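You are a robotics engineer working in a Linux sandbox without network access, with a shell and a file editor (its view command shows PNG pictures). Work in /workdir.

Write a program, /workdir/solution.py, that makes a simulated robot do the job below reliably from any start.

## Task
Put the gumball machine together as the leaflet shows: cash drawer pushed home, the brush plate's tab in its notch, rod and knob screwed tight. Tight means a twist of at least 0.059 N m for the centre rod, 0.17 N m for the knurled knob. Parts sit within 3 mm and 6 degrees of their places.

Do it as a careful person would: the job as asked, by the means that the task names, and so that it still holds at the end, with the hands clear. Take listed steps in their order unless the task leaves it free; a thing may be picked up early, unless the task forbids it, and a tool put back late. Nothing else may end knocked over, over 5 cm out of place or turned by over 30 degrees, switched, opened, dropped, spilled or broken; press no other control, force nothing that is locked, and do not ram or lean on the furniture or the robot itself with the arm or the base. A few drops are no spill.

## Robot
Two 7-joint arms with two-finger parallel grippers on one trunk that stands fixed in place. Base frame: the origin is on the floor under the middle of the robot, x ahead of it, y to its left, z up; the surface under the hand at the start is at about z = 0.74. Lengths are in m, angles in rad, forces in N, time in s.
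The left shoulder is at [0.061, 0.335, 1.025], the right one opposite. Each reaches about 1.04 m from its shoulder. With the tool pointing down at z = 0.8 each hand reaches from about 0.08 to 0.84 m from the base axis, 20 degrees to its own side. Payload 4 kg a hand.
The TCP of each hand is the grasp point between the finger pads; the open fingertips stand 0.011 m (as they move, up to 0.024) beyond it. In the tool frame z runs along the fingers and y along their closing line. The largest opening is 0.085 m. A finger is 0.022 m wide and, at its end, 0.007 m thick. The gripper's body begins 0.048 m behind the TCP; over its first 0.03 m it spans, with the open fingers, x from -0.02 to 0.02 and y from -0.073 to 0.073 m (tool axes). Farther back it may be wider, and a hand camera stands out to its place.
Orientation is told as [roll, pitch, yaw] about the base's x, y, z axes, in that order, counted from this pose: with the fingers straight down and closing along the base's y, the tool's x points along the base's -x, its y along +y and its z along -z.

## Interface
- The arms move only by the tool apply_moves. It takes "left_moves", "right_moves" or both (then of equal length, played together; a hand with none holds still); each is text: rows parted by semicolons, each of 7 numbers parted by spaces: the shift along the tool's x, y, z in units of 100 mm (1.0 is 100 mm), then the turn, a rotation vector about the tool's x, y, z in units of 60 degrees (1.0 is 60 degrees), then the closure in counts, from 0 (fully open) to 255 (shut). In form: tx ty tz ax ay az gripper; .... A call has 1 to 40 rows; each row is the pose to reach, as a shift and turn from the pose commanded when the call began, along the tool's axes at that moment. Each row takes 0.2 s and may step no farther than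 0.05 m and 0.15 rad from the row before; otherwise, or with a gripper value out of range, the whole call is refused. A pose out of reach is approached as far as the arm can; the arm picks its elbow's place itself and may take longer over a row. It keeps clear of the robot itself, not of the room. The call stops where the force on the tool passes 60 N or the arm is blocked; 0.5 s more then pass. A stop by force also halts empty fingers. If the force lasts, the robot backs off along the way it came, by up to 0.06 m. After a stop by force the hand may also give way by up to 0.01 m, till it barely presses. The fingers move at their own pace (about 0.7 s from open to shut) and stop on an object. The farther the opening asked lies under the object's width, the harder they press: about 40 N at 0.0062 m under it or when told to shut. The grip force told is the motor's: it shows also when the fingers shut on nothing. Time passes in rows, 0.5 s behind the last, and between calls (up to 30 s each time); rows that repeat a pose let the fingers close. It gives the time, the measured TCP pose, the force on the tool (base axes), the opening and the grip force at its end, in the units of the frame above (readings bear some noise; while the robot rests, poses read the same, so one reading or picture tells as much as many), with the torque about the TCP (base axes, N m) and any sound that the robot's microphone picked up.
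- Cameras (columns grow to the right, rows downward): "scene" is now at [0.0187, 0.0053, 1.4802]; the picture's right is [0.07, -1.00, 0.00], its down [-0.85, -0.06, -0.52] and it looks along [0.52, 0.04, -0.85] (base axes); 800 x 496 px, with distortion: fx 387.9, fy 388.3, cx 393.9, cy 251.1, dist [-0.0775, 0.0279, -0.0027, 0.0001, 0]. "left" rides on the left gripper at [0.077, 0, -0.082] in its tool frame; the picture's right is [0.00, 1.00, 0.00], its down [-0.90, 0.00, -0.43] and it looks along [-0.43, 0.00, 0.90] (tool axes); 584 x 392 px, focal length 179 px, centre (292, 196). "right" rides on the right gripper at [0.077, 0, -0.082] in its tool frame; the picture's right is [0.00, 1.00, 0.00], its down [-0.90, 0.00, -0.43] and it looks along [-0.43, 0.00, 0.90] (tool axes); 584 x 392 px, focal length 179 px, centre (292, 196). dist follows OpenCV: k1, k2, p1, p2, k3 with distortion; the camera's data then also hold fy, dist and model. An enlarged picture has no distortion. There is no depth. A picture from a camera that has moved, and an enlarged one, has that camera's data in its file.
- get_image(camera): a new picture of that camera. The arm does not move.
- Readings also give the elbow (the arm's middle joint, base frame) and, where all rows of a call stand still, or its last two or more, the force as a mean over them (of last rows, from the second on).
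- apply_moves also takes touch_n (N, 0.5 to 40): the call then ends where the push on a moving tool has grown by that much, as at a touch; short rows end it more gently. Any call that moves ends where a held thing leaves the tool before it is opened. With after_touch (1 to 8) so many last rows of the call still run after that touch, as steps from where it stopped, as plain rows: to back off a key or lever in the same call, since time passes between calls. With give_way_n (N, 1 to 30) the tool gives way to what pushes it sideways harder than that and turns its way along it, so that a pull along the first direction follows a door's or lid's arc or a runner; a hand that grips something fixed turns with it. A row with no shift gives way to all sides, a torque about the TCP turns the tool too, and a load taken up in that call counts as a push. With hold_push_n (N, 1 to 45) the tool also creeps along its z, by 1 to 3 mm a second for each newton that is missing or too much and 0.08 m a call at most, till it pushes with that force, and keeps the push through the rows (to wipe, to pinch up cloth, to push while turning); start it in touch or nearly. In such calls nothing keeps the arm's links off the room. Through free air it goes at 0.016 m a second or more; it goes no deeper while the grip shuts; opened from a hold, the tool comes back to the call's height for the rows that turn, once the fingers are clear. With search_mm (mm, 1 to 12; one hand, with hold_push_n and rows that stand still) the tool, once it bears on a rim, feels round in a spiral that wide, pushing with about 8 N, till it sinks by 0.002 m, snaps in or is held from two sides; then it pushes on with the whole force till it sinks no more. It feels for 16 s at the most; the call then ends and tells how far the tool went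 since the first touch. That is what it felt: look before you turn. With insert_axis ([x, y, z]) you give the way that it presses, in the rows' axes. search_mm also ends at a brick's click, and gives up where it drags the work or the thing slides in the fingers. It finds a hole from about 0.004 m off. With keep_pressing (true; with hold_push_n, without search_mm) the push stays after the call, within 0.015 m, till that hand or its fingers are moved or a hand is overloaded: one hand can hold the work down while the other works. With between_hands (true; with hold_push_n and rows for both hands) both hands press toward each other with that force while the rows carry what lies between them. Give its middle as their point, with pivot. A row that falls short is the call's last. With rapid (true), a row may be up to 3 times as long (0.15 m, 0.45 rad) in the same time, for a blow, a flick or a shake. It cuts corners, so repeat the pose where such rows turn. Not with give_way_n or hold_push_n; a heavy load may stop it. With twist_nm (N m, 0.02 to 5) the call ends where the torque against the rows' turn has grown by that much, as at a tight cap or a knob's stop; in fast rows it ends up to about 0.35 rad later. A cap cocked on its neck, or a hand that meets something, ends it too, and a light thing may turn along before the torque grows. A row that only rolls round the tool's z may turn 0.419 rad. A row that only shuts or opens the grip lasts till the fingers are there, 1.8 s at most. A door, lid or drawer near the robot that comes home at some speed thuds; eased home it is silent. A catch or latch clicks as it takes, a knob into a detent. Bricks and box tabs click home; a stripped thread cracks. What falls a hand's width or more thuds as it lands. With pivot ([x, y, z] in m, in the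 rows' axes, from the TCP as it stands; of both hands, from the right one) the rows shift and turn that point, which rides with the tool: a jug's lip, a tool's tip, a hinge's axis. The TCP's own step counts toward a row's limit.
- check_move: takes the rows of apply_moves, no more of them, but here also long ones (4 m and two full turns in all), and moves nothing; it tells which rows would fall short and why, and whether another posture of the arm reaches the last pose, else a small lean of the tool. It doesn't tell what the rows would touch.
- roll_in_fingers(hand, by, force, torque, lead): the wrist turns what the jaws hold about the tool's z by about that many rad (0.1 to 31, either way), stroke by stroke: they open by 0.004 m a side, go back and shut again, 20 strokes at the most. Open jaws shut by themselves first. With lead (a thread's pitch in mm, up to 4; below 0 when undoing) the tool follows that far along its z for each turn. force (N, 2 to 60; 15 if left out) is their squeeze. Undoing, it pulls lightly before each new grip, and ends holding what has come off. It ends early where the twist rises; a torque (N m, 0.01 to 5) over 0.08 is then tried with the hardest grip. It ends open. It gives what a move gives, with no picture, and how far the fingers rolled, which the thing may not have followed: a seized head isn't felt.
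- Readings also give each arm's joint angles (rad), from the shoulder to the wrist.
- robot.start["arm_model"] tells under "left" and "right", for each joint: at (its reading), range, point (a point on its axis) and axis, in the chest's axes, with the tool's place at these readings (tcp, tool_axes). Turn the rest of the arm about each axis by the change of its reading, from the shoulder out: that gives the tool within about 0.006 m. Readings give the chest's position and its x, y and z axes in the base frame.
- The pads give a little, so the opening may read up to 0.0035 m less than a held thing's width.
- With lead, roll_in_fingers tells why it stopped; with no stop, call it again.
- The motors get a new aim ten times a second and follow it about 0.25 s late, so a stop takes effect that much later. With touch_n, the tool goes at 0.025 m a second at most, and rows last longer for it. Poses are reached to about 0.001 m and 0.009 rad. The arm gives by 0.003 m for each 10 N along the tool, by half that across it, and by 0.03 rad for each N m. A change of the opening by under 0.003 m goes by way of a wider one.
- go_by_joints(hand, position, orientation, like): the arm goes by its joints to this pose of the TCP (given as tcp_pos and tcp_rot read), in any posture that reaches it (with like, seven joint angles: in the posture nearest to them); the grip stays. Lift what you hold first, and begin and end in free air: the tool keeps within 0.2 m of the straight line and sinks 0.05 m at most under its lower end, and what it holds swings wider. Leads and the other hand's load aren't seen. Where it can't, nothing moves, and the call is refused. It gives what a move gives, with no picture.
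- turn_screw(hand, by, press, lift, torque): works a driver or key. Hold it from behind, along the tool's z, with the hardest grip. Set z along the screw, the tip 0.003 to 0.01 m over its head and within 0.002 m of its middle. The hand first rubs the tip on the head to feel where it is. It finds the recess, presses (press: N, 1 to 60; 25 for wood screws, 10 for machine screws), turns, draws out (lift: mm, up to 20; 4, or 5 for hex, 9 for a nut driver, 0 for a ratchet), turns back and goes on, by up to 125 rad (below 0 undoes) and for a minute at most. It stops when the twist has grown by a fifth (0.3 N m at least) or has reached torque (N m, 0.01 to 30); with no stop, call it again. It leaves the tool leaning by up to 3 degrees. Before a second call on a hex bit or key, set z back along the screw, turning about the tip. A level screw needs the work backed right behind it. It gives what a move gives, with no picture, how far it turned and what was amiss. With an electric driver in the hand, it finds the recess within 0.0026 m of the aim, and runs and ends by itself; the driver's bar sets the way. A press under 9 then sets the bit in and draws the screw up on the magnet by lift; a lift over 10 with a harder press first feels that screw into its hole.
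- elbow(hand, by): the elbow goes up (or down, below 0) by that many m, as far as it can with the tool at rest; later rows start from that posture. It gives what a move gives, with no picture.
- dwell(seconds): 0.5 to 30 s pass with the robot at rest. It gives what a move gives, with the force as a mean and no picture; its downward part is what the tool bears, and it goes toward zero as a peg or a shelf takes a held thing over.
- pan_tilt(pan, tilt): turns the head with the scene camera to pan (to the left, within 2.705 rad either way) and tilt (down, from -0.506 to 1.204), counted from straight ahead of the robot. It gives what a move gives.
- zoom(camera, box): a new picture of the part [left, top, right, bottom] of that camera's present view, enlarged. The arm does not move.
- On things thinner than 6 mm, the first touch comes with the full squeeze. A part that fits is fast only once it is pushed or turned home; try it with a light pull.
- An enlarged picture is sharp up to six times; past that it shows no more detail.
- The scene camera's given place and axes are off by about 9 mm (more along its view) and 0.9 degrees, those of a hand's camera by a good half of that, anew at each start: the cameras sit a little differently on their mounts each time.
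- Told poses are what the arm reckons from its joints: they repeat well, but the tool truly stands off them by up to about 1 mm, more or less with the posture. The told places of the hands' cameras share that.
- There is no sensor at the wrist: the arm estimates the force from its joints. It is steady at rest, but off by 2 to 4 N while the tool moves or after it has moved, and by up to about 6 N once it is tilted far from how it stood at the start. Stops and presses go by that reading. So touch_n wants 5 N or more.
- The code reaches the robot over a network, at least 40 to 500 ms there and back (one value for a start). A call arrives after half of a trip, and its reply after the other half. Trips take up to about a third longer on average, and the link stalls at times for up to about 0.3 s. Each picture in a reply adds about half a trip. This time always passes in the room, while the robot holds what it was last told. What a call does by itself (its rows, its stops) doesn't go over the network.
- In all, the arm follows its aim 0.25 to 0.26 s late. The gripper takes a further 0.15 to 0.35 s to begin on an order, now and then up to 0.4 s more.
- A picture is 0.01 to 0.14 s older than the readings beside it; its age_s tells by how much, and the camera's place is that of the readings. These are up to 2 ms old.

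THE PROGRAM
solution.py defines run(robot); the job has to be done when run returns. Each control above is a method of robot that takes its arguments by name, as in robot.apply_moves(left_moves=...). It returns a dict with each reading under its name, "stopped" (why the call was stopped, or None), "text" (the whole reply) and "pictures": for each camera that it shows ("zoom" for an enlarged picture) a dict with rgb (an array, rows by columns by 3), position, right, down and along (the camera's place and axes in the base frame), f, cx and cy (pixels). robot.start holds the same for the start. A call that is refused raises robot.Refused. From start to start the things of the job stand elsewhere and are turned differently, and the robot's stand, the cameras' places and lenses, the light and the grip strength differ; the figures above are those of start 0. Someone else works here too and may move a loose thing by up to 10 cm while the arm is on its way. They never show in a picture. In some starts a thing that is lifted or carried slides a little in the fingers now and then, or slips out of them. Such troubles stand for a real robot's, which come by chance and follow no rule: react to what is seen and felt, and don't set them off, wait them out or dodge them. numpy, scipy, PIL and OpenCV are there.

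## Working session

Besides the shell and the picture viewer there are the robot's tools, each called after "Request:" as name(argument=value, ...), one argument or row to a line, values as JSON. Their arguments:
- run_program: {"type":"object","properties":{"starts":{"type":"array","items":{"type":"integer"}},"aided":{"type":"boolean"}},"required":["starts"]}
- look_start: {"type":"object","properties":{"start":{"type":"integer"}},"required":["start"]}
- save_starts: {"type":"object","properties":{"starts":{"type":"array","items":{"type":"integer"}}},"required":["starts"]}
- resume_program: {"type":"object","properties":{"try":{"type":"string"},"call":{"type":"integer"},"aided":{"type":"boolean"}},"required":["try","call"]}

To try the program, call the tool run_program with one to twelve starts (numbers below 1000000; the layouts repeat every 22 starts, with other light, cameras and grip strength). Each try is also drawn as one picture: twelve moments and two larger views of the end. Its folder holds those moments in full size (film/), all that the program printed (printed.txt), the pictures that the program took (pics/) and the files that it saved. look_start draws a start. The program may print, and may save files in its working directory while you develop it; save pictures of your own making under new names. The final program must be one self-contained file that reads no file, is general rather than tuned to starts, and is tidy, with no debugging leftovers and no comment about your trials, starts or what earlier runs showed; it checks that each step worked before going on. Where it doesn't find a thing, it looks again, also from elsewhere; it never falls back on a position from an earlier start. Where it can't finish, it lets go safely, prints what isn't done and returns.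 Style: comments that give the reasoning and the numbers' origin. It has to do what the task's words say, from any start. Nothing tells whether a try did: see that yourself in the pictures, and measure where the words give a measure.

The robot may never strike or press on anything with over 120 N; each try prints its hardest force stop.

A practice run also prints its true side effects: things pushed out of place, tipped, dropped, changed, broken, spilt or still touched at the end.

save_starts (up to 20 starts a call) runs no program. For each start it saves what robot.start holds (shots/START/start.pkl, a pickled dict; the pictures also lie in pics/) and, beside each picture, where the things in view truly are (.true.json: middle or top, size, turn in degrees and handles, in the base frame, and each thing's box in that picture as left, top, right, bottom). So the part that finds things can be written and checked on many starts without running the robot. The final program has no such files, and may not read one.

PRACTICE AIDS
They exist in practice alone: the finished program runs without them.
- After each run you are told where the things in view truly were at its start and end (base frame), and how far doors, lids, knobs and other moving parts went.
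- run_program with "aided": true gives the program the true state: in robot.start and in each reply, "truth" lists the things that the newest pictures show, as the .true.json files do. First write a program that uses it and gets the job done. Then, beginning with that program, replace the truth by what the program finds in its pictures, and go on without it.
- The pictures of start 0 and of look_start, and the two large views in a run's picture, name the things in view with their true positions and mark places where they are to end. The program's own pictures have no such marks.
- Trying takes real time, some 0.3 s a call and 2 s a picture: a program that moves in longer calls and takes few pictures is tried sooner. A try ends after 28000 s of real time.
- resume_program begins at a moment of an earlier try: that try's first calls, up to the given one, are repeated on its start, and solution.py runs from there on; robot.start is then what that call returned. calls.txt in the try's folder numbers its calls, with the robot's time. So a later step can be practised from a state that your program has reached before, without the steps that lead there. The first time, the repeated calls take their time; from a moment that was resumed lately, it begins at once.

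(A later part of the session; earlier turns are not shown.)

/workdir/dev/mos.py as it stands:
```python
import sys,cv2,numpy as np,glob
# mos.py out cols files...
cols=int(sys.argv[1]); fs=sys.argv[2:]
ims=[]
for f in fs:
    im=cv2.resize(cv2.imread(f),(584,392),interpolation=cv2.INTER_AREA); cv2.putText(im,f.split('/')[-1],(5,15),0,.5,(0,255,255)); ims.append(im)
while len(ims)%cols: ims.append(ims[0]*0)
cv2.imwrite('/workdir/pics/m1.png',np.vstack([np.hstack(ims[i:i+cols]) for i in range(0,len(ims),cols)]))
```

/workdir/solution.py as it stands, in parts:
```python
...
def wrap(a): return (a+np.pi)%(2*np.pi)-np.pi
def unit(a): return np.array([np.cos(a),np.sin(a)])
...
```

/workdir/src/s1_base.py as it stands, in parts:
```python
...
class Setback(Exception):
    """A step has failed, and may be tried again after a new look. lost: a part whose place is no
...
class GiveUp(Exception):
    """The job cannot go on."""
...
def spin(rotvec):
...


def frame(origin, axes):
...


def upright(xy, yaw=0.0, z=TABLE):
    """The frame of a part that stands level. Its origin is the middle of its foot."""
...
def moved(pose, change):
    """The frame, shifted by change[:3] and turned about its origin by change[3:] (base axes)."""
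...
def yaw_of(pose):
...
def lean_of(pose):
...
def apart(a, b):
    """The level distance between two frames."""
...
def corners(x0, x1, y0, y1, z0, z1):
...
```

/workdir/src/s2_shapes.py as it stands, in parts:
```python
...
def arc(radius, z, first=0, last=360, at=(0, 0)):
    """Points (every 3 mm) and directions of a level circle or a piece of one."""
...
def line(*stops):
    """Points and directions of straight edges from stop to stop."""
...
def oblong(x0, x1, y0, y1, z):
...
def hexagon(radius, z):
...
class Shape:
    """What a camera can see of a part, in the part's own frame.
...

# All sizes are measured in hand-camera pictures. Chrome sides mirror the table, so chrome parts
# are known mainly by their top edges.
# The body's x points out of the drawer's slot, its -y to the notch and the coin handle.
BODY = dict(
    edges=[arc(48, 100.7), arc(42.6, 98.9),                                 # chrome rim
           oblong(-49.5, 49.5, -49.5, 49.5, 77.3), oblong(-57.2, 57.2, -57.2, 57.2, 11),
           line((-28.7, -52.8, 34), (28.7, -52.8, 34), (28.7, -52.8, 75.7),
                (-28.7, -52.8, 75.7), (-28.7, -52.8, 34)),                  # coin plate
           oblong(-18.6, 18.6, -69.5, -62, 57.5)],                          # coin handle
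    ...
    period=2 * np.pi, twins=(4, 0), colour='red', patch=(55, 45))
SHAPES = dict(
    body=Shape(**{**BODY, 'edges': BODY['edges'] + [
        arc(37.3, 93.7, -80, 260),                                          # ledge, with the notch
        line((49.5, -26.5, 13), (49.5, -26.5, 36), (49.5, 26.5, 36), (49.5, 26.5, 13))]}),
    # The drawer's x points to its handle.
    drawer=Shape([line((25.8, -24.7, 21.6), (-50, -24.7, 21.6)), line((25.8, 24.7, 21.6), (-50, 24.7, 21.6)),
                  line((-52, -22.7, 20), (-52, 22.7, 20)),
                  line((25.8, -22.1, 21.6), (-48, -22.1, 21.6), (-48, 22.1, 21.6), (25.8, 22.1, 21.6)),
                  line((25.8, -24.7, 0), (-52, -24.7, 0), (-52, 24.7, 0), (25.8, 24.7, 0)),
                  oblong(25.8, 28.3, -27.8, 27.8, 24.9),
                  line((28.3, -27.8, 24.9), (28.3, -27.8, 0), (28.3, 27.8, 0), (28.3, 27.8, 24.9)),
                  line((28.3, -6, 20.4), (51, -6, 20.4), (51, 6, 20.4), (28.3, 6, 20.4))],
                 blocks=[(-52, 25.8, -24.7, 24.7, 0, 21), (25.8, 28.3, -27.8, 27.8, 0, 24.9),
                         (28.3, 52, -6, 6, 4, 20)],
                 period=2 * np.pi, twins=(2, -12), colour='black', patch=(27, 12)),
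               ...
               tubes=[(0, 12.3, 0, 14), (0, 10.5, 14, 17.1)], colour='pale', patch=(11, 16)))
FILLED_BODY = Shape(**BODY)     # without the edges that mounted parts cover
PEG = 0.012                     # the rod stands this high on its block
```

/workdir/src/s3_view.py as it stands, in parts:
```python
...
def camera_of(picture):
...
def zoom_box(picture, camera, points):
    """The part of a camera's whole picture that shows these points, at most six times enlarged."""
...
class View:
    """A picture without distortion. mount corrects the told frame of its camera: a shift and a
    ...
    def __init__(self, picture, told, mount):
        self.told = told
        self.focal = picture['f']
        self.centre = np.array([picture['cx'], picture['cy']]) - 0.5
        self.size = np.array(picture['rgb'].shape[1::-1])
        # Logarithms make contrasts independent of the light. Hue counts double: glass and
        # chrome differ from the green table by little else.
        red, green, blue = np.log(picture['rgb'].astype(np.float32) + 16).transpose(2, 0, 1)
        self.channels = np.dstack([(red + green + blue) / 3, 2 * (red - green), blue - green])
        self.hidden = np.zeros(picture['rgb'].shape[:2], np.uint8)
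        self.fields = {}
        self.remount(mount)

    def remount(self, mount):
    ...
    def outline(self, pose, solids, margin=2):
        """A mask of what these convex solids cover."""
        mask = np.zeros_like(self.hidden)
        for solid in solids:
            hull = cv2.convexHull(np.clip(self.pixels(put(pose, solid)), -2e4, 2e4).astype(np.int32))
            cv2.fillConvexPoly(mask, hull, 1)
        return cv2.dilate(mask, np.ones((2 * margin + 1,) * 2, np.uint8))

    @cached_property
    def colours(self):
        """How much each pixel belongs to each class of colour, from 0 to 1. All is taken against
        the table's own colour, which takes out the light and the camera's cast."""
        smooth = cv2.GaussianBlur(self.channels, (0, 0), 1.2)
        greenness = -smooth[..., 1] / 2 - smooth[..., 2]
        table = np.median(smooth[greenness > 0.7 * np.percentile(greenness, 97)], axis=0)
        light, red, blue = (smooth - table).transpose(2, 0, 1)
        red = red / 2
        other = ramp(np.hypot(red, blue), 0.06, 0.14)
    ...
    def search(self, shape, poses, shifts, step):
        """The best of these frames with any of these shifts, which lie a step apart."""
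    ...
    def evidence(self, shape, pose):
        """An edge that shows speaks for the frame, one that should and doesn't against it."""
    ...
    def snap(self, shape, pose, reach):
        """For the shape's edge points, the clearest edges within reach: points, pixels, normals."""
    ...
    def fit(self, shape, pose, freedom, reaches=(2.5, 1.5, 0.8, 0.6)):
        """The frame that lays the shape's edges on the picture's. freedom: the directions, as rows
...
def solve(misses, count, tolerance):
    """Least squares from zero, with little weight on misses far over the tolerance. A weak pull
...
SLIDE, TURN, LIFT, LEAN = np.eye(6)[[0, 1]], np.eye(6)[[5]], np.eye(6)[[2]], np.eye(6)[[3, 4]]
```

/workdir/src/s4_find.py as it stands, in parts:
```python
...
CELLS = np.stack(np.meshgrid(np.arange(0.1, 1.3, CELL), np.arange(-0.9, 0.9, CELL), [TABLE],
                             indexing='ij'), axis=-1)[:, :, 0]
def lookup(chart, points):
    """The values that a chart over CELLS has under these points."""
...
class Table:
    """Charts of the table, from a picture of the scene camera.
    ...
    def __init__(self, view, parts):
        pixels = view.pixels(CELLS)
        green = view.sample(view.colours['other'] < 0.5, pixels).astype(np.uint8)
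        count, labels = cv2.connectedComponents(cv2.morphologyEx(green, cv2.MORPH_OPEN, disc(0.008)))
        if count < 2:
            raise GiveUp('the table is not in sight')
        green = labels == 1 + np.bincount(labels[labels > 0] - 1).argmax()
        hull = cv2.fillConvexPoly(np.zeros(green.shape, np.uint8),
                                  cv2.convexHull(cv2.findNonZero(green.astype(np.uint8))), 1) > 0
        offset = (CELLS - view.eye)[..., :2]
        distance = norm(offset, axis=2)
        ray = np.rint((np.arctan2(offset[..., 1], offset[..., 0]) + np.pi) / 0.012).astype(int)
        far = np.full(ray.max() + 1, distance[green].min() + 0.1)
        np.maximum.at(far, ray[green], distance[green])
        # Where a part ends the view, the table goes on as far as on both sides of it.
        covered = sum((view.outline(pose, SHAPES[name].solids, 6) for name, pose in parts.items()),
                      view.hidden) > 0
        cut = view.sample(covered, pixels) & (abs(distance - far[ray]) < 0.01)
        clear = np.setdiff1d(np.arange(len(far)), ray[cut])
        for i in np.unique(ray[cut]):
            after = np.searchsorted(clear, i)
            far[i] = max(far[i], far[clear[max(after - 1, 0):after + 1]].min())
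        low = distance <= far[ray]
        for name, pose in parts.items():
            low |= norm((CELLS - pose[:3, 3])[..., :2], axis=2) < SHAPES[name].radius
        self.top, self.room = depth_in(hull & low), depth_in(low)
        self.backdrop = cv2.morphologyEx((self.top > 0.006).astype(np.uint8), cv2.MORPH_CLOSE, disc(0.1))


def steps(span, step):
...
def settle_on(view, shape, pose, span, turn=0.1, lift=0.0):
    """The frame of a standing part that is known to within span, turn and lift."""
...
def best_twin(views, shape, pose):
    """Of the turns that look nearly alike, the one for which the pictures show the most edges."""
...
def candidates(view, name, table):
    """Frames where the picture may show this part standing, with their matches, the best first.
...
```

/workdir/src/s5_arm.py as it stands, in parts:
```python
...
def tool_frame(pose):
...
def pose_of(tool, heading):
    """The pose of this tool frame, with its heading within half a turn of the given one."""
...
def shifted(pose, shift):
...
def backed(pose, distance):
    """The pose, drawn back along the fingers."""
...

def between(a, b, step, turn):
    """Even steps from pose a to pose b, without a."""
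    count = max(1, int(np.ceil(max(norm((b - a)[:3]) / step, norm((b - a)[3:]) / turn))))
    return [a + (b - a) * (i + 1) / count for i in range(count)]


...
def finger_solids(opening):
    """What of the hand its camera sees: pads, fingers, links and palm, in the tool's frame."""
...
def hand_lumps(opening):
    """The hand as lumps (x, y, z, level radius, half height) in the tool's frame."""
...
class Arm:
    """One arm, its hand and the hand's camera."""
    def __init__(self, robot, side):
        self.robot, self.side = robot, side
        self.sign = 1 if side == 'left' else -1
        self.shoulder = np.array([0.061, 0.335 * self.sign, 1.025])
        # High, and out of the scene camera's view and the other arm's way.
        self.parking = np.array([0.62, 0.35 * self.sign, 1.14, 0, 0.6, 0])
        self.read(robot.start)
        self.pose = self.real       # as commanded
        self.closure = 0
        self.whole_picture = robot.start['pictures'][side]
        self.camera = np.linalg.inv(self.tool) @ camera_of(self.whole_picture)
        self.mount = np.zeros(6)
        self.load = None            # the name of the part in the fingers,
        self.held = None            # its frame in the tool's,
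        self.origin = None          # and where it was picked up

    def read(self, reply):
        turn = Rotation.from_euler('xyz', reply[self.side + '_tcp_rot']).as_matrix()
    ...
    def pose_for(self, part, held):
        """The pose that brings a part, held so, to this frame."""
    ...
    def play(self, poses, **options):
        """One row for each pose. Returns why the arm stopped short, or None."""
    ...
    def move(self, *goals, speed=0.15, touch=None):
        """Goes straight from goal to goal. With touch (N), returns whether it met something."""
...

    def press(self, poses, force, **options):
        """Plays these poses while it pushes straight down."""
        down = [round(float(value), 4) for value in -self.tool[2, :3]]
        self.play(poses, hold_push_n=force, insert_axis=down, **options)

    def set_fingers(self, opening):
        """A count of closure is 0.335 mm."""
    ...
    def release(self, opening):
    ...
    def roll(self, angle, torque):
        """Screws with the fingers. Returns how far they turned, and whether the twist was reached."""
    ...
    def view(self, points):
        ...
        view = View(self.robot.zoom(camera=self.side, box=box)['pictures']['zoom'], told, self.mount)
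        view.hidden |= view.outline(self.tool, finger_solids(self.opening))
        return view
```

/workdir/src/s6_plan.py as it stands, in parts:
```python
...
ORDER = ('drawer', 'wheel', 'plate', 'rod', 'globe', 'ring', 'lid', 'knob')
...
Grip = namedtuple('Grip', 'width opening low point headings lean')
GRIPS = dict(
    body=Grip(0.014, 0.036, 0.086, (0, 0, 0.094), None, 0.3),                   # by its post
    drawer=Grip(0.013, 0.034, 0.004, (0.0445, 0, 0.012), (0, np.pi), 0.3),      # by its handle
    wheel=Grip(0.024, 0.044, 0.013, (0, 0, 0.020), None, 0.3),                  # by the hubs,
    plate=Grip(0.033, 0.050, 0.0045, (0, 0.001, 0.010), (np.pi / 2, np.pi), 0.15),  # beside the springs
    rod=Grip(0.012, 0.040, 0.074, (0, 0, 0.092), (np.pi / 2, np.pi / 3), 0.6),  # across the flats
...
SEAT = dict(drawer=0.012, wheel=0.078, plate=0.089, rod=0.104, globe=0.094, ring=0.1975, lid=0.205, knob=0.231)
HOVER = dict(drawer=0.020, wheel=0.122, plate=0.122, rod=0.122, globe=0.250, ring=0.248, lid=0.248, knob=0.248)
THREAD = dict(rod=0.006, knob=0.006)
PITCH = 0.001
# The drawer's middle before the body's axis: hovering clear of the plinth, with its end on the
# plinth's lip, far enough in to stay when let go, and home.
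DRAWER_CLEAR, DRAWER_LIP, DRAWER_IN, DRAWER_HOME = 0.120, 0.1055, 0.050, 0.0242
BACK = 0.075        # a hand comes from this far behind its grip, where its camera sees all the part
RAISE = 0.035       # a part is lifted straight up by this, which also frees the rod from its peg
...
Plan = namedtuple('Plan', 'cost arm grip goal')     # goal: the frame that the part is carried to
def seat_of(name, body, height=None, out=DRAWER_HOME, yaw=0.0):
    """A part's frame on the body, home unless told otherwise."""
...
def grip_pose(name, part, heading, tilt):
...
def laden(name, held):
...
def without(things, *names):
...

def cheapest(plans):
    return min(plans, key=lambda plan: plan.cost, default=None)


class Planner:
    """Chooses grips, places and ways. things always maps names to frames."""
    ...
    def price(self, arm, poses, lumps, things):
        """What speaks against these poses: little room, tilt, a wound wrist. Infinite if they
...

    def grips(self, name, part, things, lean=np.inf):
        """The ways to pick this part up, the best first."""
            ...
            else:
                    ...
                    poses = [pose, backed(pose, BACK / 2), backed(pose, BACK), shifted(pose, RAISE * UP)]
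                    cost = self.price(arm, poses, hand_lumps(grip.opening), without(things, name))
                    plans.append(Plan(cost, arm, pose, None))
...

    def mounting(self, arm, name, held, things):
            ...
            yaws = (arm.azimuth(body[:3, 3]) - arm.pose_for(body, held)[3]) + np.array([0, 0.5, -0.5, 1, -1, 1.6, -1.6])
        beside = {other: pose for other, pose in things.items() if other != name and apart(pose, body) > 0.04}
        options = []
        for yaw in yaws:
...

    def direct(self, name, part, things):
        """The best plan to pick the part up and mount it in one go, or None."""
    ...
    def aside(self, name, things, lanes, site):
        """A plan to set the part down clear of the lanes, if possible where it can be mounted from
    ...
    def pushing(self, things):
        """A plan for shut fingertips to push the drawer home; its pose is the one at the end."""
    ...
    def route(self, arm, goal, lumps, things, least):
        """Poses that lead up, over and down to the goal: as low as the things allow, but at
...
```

View /workdir/pics/m1.png

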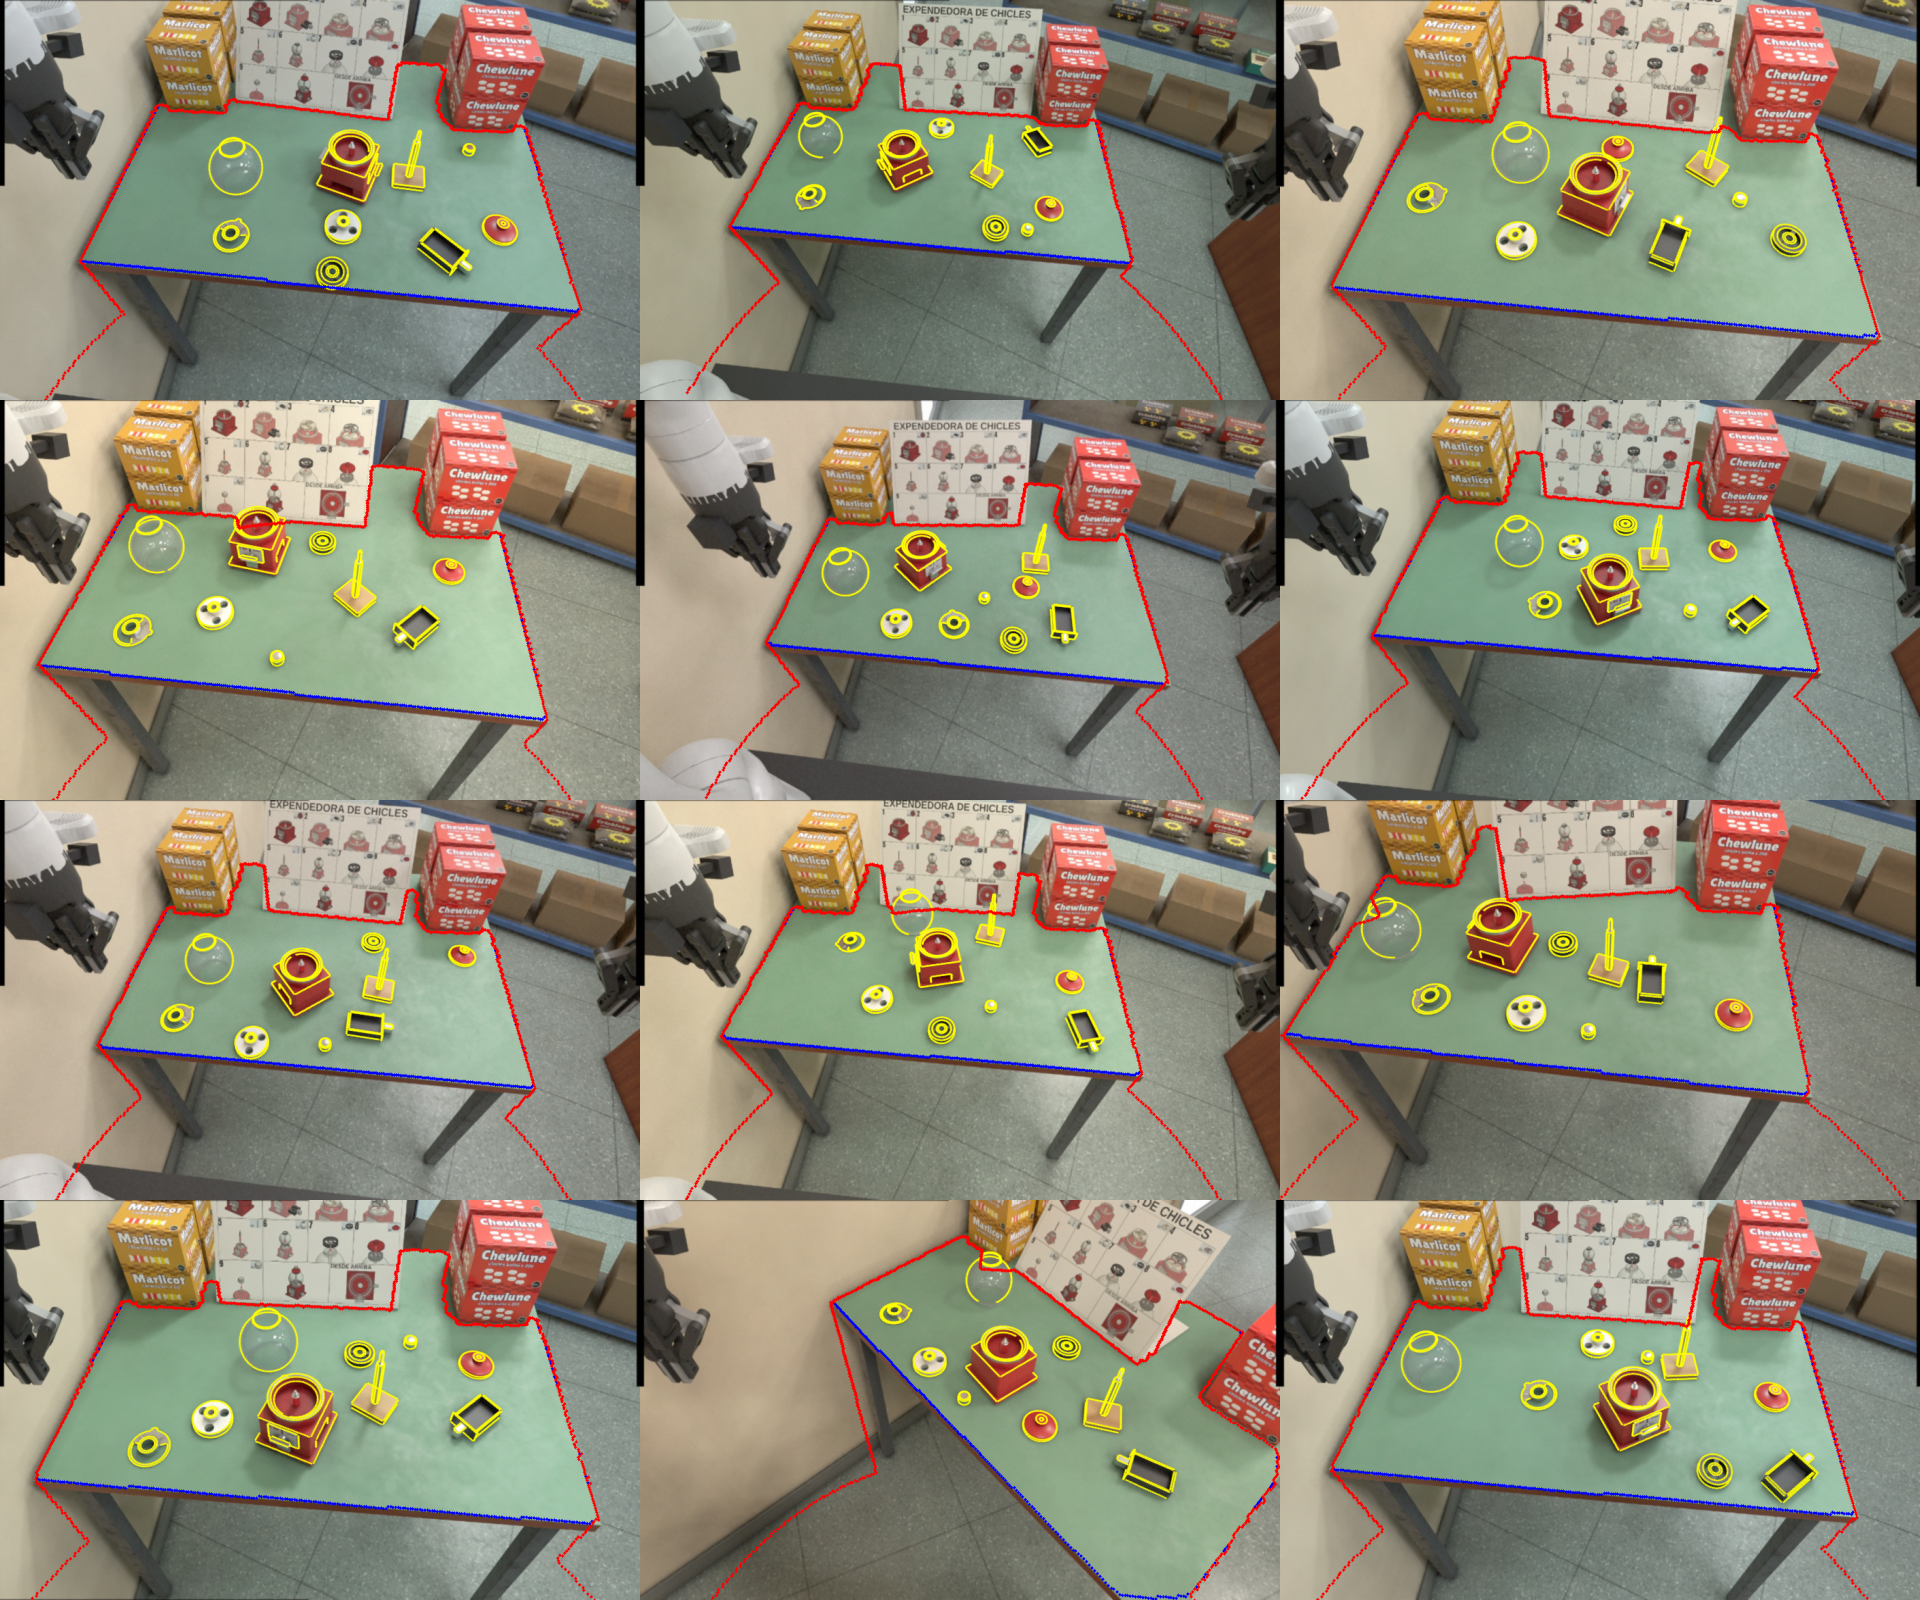

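```bash
cd /workdir; ls runs/00[2-6]*/pics/*.png runs/00[89]*/pics/*.png runs/01*/pics/*.png | awk -F/ '{print $2}' | uniq -c; ls pics; grep -n "plate" dev/models.py | head; sed -n 1,60p dev/e8.py
```

```text
     11 002_start0
     23 003_start0
     57 004_start4
     10 005_start4
     13 006_start9
      9 008_start9
      9 009_start9
      7 010_start9
     13 011_start9
      5 012_start9
     11 013_start9
     15 014_start9
      8 015_start9
      7 016_start9
      4 017_start9
      5 018_start9
m1.png
m2.png
m3.png
21:    if name=='plate':
43: knob=dict(R=12.3,Z=14,r=10.5,z=17.2,Z0=0),plate=dict(R=36.4,Ri=32.3,Z=3,r=16.5,h=12.45,z=14,tw=5.25,tl=42,tz=3,sec=68),
by=np.radians(-110); B=np.array([0.518,0.087])+0.006*unit(by+np.pi/2)
def tell(a,tag,name,r=0.06):
    t=truth(a.zoom_on(a.real[:3]-[0,0,.02],r)); d=t.get(name)
    if d: print(tag,name,'rel',((np.array(d['centre'][:2])-B)*1000).round(1),d['foot_top_z'],d['yaw'],d['tilt'],'body',t.get('body',{}).get('centre'),t.get('body',{}).get('yaw'))
    a.show('  '); print('  ',extra(a.reply)[:400])
def pick(a,c,base,h,w,heading,z=0.95):
    a.travel([*c,base+h+tip(w)+0.04],heading,z=z,width=min(w+0.02,0.085))
    a.by(dz=-0.04,step=0.02); a.move(width=0); a.show('shut')
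    return h+tip(w)
def run(robot):
    L=Arm(robot,'left'); R=Arm(robot,'right')
    R.move([*R.pose[:2],1.0],[0.55,-0.36,1.12,0,0,0],[0.62,-0.36,1.14,0,0.6,0])
    T=truth(robot.get_image(camera='scene'))
    c=T['wheel']['centre'][:2]
    g=pick(L,c,0.74,0.0135,0.024,L.azimuth(c))
    L.travel([*B,0.74+0.118+g],L.azimuth(B),z=0.92); tell(L,'over','wheel')
    L.by(dz=-0.047,step=0.004,touch_n=6); tell(L,'down','wheel')
    L.move(width=0.04); L.by(dz=0.06); tell(L,'off','wheel')
    p=T['plate']; py=np.radians(p['yaw']); c=np.array(p['centre'][:2])+0.0027*unit(py+np.pi/2)
    h=L.near(c,py-np.pi/2); g=pick(L,c,0.74,0.005,0.033,h)
    L.travel([*B,0.74+0.118+g],L.near(B,h-py+by,2*np.pi),z=0.92); tell(L,'over','plate')
    L.by(dz=-0.04,step=0.004,touch_n=6); tell(L,'down','plate')
    L.move(width=0.045); L.by(dz=0.06); tell(L,'off','plate')
    L.move([*L.pose[:2],1.0],[0.55,0.36,1.12,0,0,0],[0.62,0.36,1.14,0,0.6,0])
    p=T['rod']; c=p['centre'][:2]; h=R.near(c,np.radians(p['yaw'])+np.pi/2,np.pi/3)
    R.travel([*c,0.93],h,z=1.0,width=0.04); tell(R,'above','rod')
    R.move([*c,0.752+0.076+0.0244],step=0.02); R.move(width=0); tell(R,'grip','rod')
    R.by(dz=0.03,step=0.005); tell(R,'up','rod')
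    R.travel([*B,0.74+0.120+0.1004],R.azimuth(B),z=0.98); tell(R,'over','rod')
    R.by(dz=-0.02,step=0.002,touch_n=6); tell(R,'down','rod')
```

```bash
cd /workdir; ls runs/011_start9/pics/*.png runs/018_start9/pics/*.png; python3 dev/mos.py 3 $(ls runs/011_start9/pics/*zoom.png | head -9)
```

```text
runs/011_start9/pics/041_zoom.png
runs/011_start9/pics/044_scene.png
runs/011_start9/pics/051_zoom.png
runs/011_start9/pics/053_zoom.png
runs/011_start9/pics/057_zoom.png
runs/011_start9/pics/065_zoom.png
runs/011_start9/pics/068_zoom.png
runs/011_start9/pics/071_zoom.png
runs/011_start9/pics/077_zoom.png
runs/011_start9/pics/080_zoom.png
runs/011_start9/pics/083_zoom.png
runs/011_start9/pics/085_zoom.png
runs/011_start9/pics/087_zoom.png
runs/018_start9/pics/070_zoom.png
runs/018_start9/pics/072_zoom.png
runs/018_start9/pics/074_zoom.png
runs/018_start9/pics/077_zoom.png
runs/018_start9/pics/080_zoom.png
```

View /workdir/pics/m1.png

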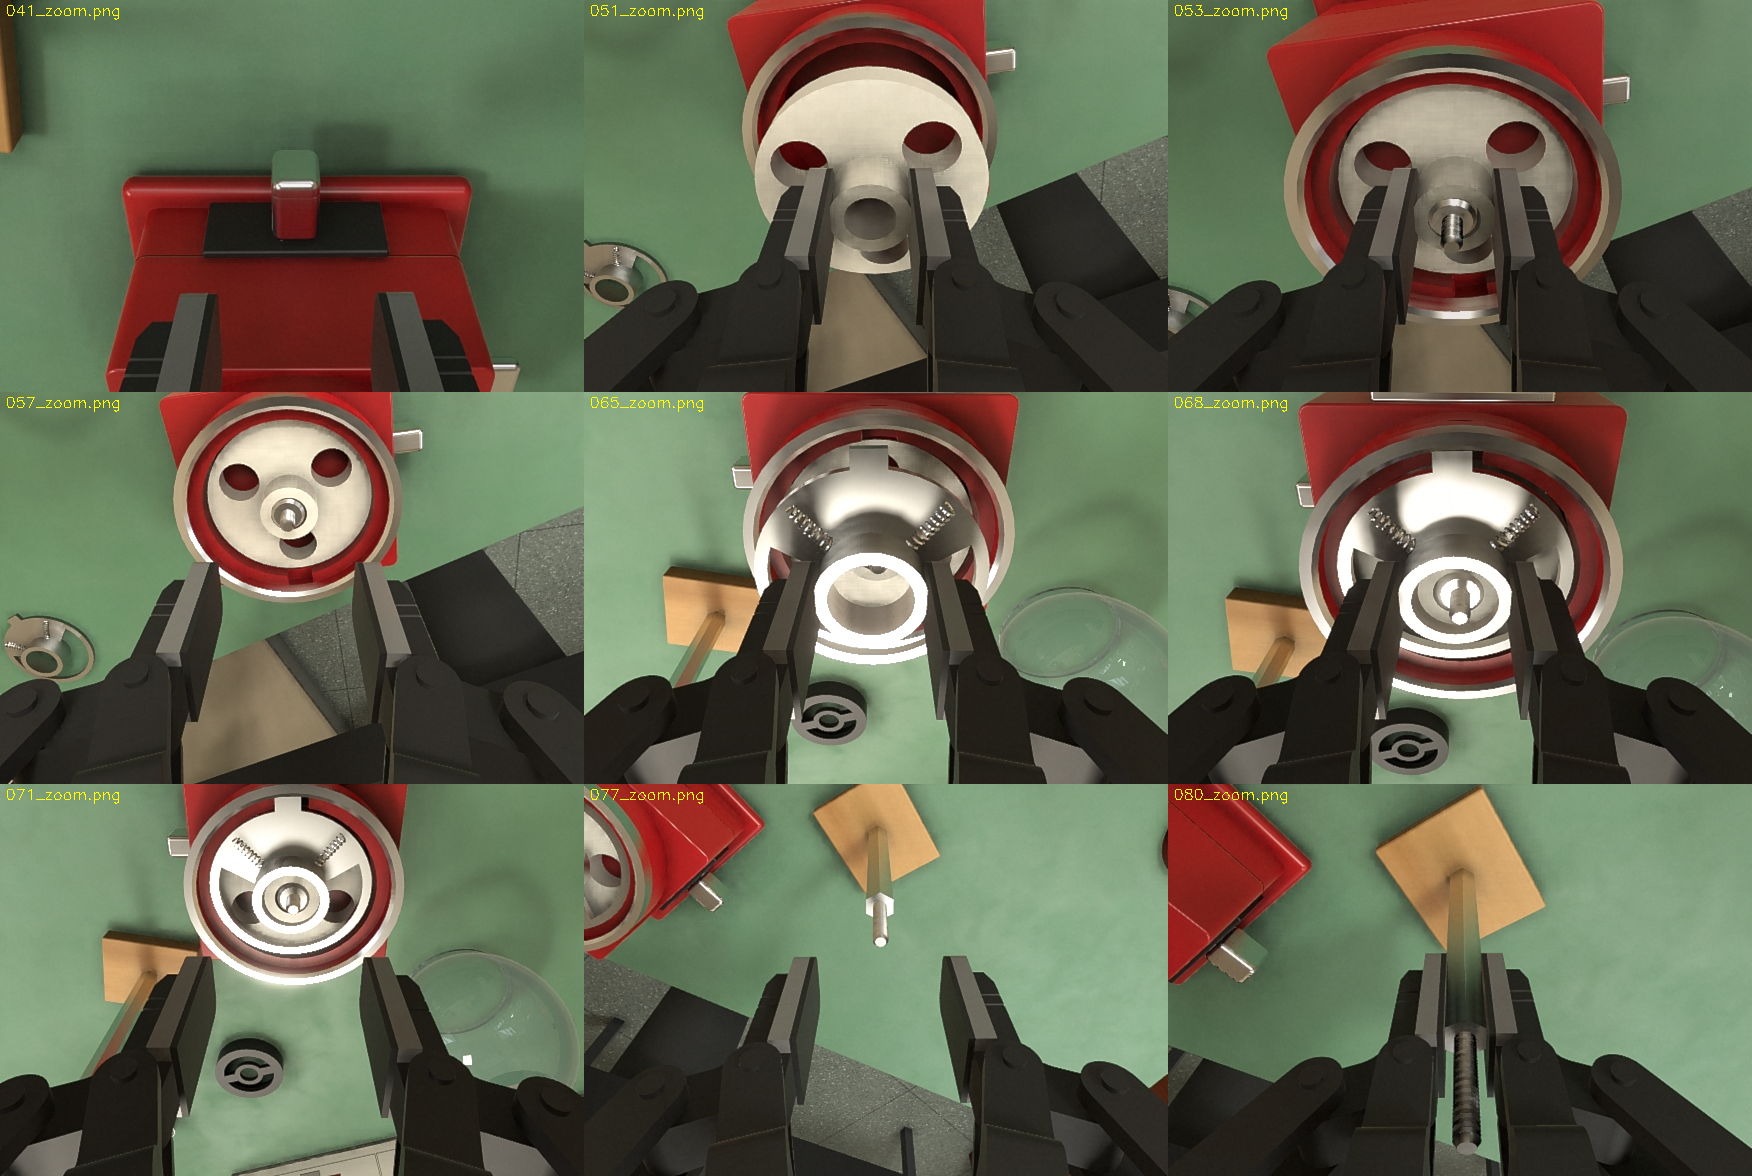

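```bash
cd /workdir; python3 - <<'EOF'
import re
def sub(f,a,b,n=1):
    s=open(f).read(); assert s.count(a)>=1,(f,a); open(f,'w').write(s.replace(a,b) if n==0 else s.replace(a,b,n))
# shapes
sub('src/s2_shapes.py',"""FILLED_BODY = Shape(**BODY)     # without the edges that mounted parts cover
PEG = 0.012                     # the rod stands this high on its block
""","""# What still shows of a part once it is in the machine.
MOUNTED = dict(
    SHAPES,
    drawer=Shape([oblong(25.8, 28.3, -27.8, 27.8, 24.9),
                  line((28.3, -27.8, 24.9), (28.3, -27.8, 0), (28.3, 27.8, 0), (28.3, 27.8, 24.9)),
                  line((28.3, -6, 20.4), (51, -6, 20.4), (51, 6, 20.4), (28.3, 6, 20.4))],
                 blocks=[(25.8, 28.3, -27.8, 27.8, 0, 24.9), (28.3, 52, -6, 6, 4, 20)], period=2 * np.pi),
    wheel=Shape([arc(36.55, 11), arc(12, 25.5), arc(7.4, 25.5)],
                tubes=[(7.4, 12, 11, 25.5), (37.3, 48, 0, 16), (42.7, 48, 16, 22)]),
    rod=Shape([arc(2, 135), hexagon(6.85, 106)], walls=[(3, 107, 134)],
              tubes=[(0, 6.2, 0, 106), (0, 3, 106, 135)], period=np.pi / 3))
PEG = 0.012     # the rod stands this high on its block
""")
s=open('src/s2_shapes.py').read()
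a=s.index("BODY = dict("); b=s.index("    # The drawer's x points")
s=s[:a]+"""SHAPES = dict(
    # The body's x points out of the drawer's slot, its -y to the notch and the coin handle.
    body=Shape([arc(48, 100.7), arc(42.6, 98.9),                                # chrome rim
                arc(37.3, 93.7, -80, 260),                                      # ledge, with the notch
                oblong(-49.5, 49.5, -49.5, 49.5, 77.3), oblong(-57.2, 57.2, -57.2, 57.2, 11),
                line((49.5, -26.5, 13), (49.5, -26.5, 36), (49.5, 26.5, 36), (49.5, 26.5, 13)),   # slot
                line((-28.7, -52.8, 34), (28.7, -52.8, 34), (28.7, -52.8, 75.7),
                     (-28.7, -52.8, 75.7), (-28.7, -52.8, 34)),                 # coin plate
                oblong(-18.6, 18.6, -69.5, -62, 57.5)],                         # coin handle
               tubes=[(37.3, 48, 77, 94), (42.7, 48, 94, 100)],
               blocks=[(-57.5, 57.5, -57.5, 57.5, 0, 11), (-49.5, 49.5, -49.5, 49.5, 0, 77),
                       (-18.6, 18.6, -69.5, -62, 47, 57)],
               period=2 * np.pi, twins=(4, 0), colour='red', patch=(55, 45)),
"""+s[b:]
s=s.replace("# The body's x points out of the drawer's slot, its -y to the notch and the coin handle.\nSHAPES","SHAPES")
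open('src/s2_shapes.py','w').write(s)
# view
sub('src/s3_view.py',"""        self.hidden = np.zeros(picture['rgb'].shape[:2], np.uint8)
""","""        self.hidden = self.fingers = np.zeros(picture['rgb'].shape[:2], np.uint8)
""")
sub('src/s3_view.py',"""    @cached_property
    def colours""","""    def hide(self, things):
        \"\"\"From now on, these things (name: frame) and the fingers are left out of account.\"\"\"
        self.hidden = self.fingers.copy()
        for name, pose in things.items():
            self.hidden |= self.outline(pose, SHAPES[name].solids)

    def focus(self, pose, things):
        \"\"\"Hides what stands before this frame. The globe can be seen through.\"\"\"
        eye = upright(self.eye)
        self.hide({name: other for name, other in things.items()
                   if name != 'globe' and apart(other, pose) > 0.03 and apart(other, eye) < apart(pose, eye)})

    @cached_property
    def colours""")
sub('src/s4_find.py',"""view.outline(pose, SHAPES[name].solids, 6) for name, pose in parts.items()),
                      view.hidden)""","""view.outline(pose, SHAPES[name].solids, 6) for name, pose in parts.items()),
                      view.fingers)""")
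# arm
sub('src/s5_arm.py',"view.hidden |= view.outline(self.tool, finger_solids(self.opening))","view.hidden = view.fingers = view.outline(self.tool, finger_solids(self.opening))")
sub('src/s5_arm.py',"np.array([0.62, 0.35 * self.sign, 1.14, 0, 0.6, 0])","np.array([0.68, 0.34 * self.sign, 1.24, 0, 0.75, 0])")
sub('src/s5_arm.py',"""        self.mount = np.zeros(6)
        self.load = None            # the name of the part in the fingers,
        self.held = None            # its frame in the tool's,
        self.origin = None          # and where it was picked up
""","""        self.mount = np.zeros(6)
        self.calibrated = False
        self.load = None            # the name of the part in the fingers,
        self.held = None            # and its frame in the tool's
        self.exit = []              # the poses that lead out of a tight place
""")
sub('src/s5_arm.py',"""    def press(self""","""    def aim(self, goal, speed=0.08):
        \"\"\"Goes to the goal, and takes out the error with which the arm settles there.\"\"\"
        self.move(goal, goal, speed=speed)
        for _ in range(2):
            error = goal - self.real
            if norm(error[:3]) < 0.25 * MM and norm(error[3:]) < 0.002:
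                break
            self.move(self.pose + error, self.pose + error)

    def leave(self):
        \"\"\"Backs out of a tight place.\"\"\"
        way, self.exit = self.exit, []
        self.move(*way, speed=0.08)

    def press(self""")
sub('src/s5_arm.py',"""def between(""","""def look_pose(point, heading, tilt, height):
    \"\"\"The pose, this high over the point, whose camera has the point clear of the fingers:
    0.27 rad from their direction.\"\"\"
    camera = 0.077 * np.array([np.cos(tilt), np.sin(tilt)]) + 0.082 * np.array([-np.sin(tilt), np.cos(tilt)])
    ahead = camera[0] + (height + camera[1]) * np.tan(tilt - 0.27)
    return np.r_[point - ahead * unit(heading) + height * UP, heading, tilt, 0]


def between(""")
# plan
sub('src/s6_plan.py',"""    plate=Grip(0.033, 0.050, 0.0045, (0, 0.001, 0.010), (np.pi / 2, np.pi), 0.15),  # beside the springs""",
"""    plate=Grip(0.033, 0.050, 0.0045, (0, 0, 0.010), (0, np.pi / 2), 0.15),      # clear of the springs""")
sub('src/s6_plan.py',"""def cheapest(""","""def around(things, name, pose):
    \"\"\"The things that a hand at this part has to keep clear of: not those that it sits on.\"\"\"
    return {other: place for other, place in things.items()
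            if other != name and (name == 'drawer' or apart(place, pose) > 0.03)}


def cheapest(""")
sub('src/s6_plan.py',"cost = self.price(arm, poses, hand_lumps(grip.opening), without(things, name))","cost = self.price(arm, poses, hand_lumps(grip.opening), around(things, name, part))")
sub('src/s6_plan.py',"""        beside = {other: pose for other, pose in things.items() if other != name and apart(pose, body) > 0.04}
""","""        beside = around(things, name, body)
""")
sub('src/s6_plan.py',"""    def grips(self""","""    def lookout(self, point, things):
        \"\"\"A plan to look at this point from above all loose things.\"\"\"
        plans = []
        for arm, tilt, turn, z in product(self.arms, (0.25, 0, 0.5, 0.7, 0.9), (0, 0.7, -0.7), (0.94, 1.03)):
            pose = look_pose(point, arm.azimuth(point) + turn, tilt, max(z - point[2], 0.1))
            cost = self.price(arm, [pose], hand_lumps(0.085), things) + z + 0.5 * (tilt == 0)
            plans.append(Plan(cost + 0.1 * np.allclose(arm.pose, arm.parking), arm, pose, None))
        return cheapest(plan for plan in plans if plan.cost < np.inf)

    def screwing(self, name, things):
        \"\"\"A plan to turn a part that sits on its thread, with room for the wrist's strokes.\"\"\"
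        part, plans = seat_of(name, things['body'], SEAT[name] + THREAD[name]), []
        for arm, turn in product(self.arms, steps(1.5, 0.5)):
            poses = [grip_pose(name, part, arm.azimuth(part[:3, 3]) + turn + stroke, 0)
                     for stroke in (0, -STROKE, STROKE)]
            cost = self.price(arm, poses, hand_lumps(GRIPS[name].opening), around(things, name, part))
            plans.append(Plan(cost, arm, poses[0], None))
        return cheapest(plan for plan in plans if plan.cost < np.inf)

    def grips(self""")
sub('src/s6_plan.py',"PITCH = 0.001\n","PITCH = 0.001\nSTROKE = 0.8        # how far the wrist turns at a stroke when the fingers screw\n")
EOF
cat > src/s7_scout.py <<'EOF'


# ---------------------------------------------------------------- keeping track

SEARCH = ('body', 'block', 'lid', 'wheel', 'drawer', 'ring', 'plate', 'globe', 'knob')  # the plainest first
# A part matches by 0.35 to 0.8 in the scene camera and by 0.5 to 0.9 in a hand's; other things
# seldom by more than 0.3.
LIKELY, SURE = 0.28, 0.4
# The views for measuring a camera's mount: turn, tilt, height over the part, shift to the side.
# Turns tell the camera's place, heights and tilts its direction. The last repeats the first.
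ROUND = ((0, 0, 0.05, 0), (2, 0, 0.05, 0), (-2, 0, 0.05, 0), (0, 0, 0.19, 0.09), (0, 0, 0.19, -0.09),
         (0, 0.55, 0.06, 0), (0, 0, 0.05, 0))
MOUNT_UNITS = np.array([MM, MM, MM, 0.002, 0.002, 0.002])


def surroundings(shape, pose, margin):
    """Points that span the part and a margin round it."""
    return (put(pose, shape.hull)[:, None] + margin * unit(np.arange(4) * np.pi / 2)).reshape(-1, 3)


class Scout:
    """Moves the arms about and knows where the things are."""

    def __init__(self, robot):
        self.robot = robot
        self.arms = [Arm(robot, side) for side in ('left', 'right')]
        self.things = {}            # name: frame
        self.mounted = []           # the parts that are on the machine
        self.mistaken = []          # names and frames that a closer look has ruled out
        self.close_ups = {}         # name: the arm and the view that it was last inspected with
        self.scene_mount = np.zeros(6)
        self.doubt = 0.035          # how far the scene camera errs on the table, till it is measured
        self.scene_box = None
        self.planner = None

    def go(self, arm, goal):
        """Takes a hand to the goal, with the other out of the way. An empty hand travels above
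        all loose things, wherever they may have been put; a part is carried as low as it can be."""
        for other in self.arms:
            if other is not arm and not np.allclose(other.pose, other.parking):
                self.travel(other, other.parking)
        self.travel(arm, goal)

    def travel(self, arm, goal):
        lumps = laden(arm.load, arm.held) if arm.load else hand_lumps(arm.opening)
        least = min(arm.pose[2], goal[2]) if arm.load else TABLE + 0.19
        stopped = arm.play(self.planner.route(arm, goal, lumps, without(self.things, arm.load), least))
        if stopped:
            raise Setback(f'the {arm.side} arm was stopped: {stopped}')

    def park(self):
        for arm in self.arms:
            if not np.allclose(arm.pose, arm.parking):
                if self.planner:
                    self.travel(arm, arm.parking)
                else:       # the hands begin above everything
                    arm.move(np.r_[0.52, 0.3 * arm.sign, 1.12, 0, 0, 0], arm.parking)

    def note(self, name, pose):
        """Notes a thing's frame, and those of the things that ride on it."""
        if name == 'body' and name in self.things:
            change = pose @ np.linalg.inv(self.things[name])
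            self.things.update({part: change @ self.things[part] for part in self.mounted})
        rod = self.things.get('rod')
        if name == 'block' and 'rod' not in self.mounted and (rod is None or abs(rod[2, 3] - TABLE - PEG) < MM):
            self.things['rod'] = moved(pose, np.r_[PEG * UP, 0, 0, 0])
        self.things[name] = pose

    def scene_view(self):
        """An enlarged picture of the table from the head."""
        self.park()
        if not self.scene_box:
            self.robot.pan_tilt(pan=0.1, tilt=0.85)
            whole = self.robot.get_image(camera='scene')['pictures']['scene']
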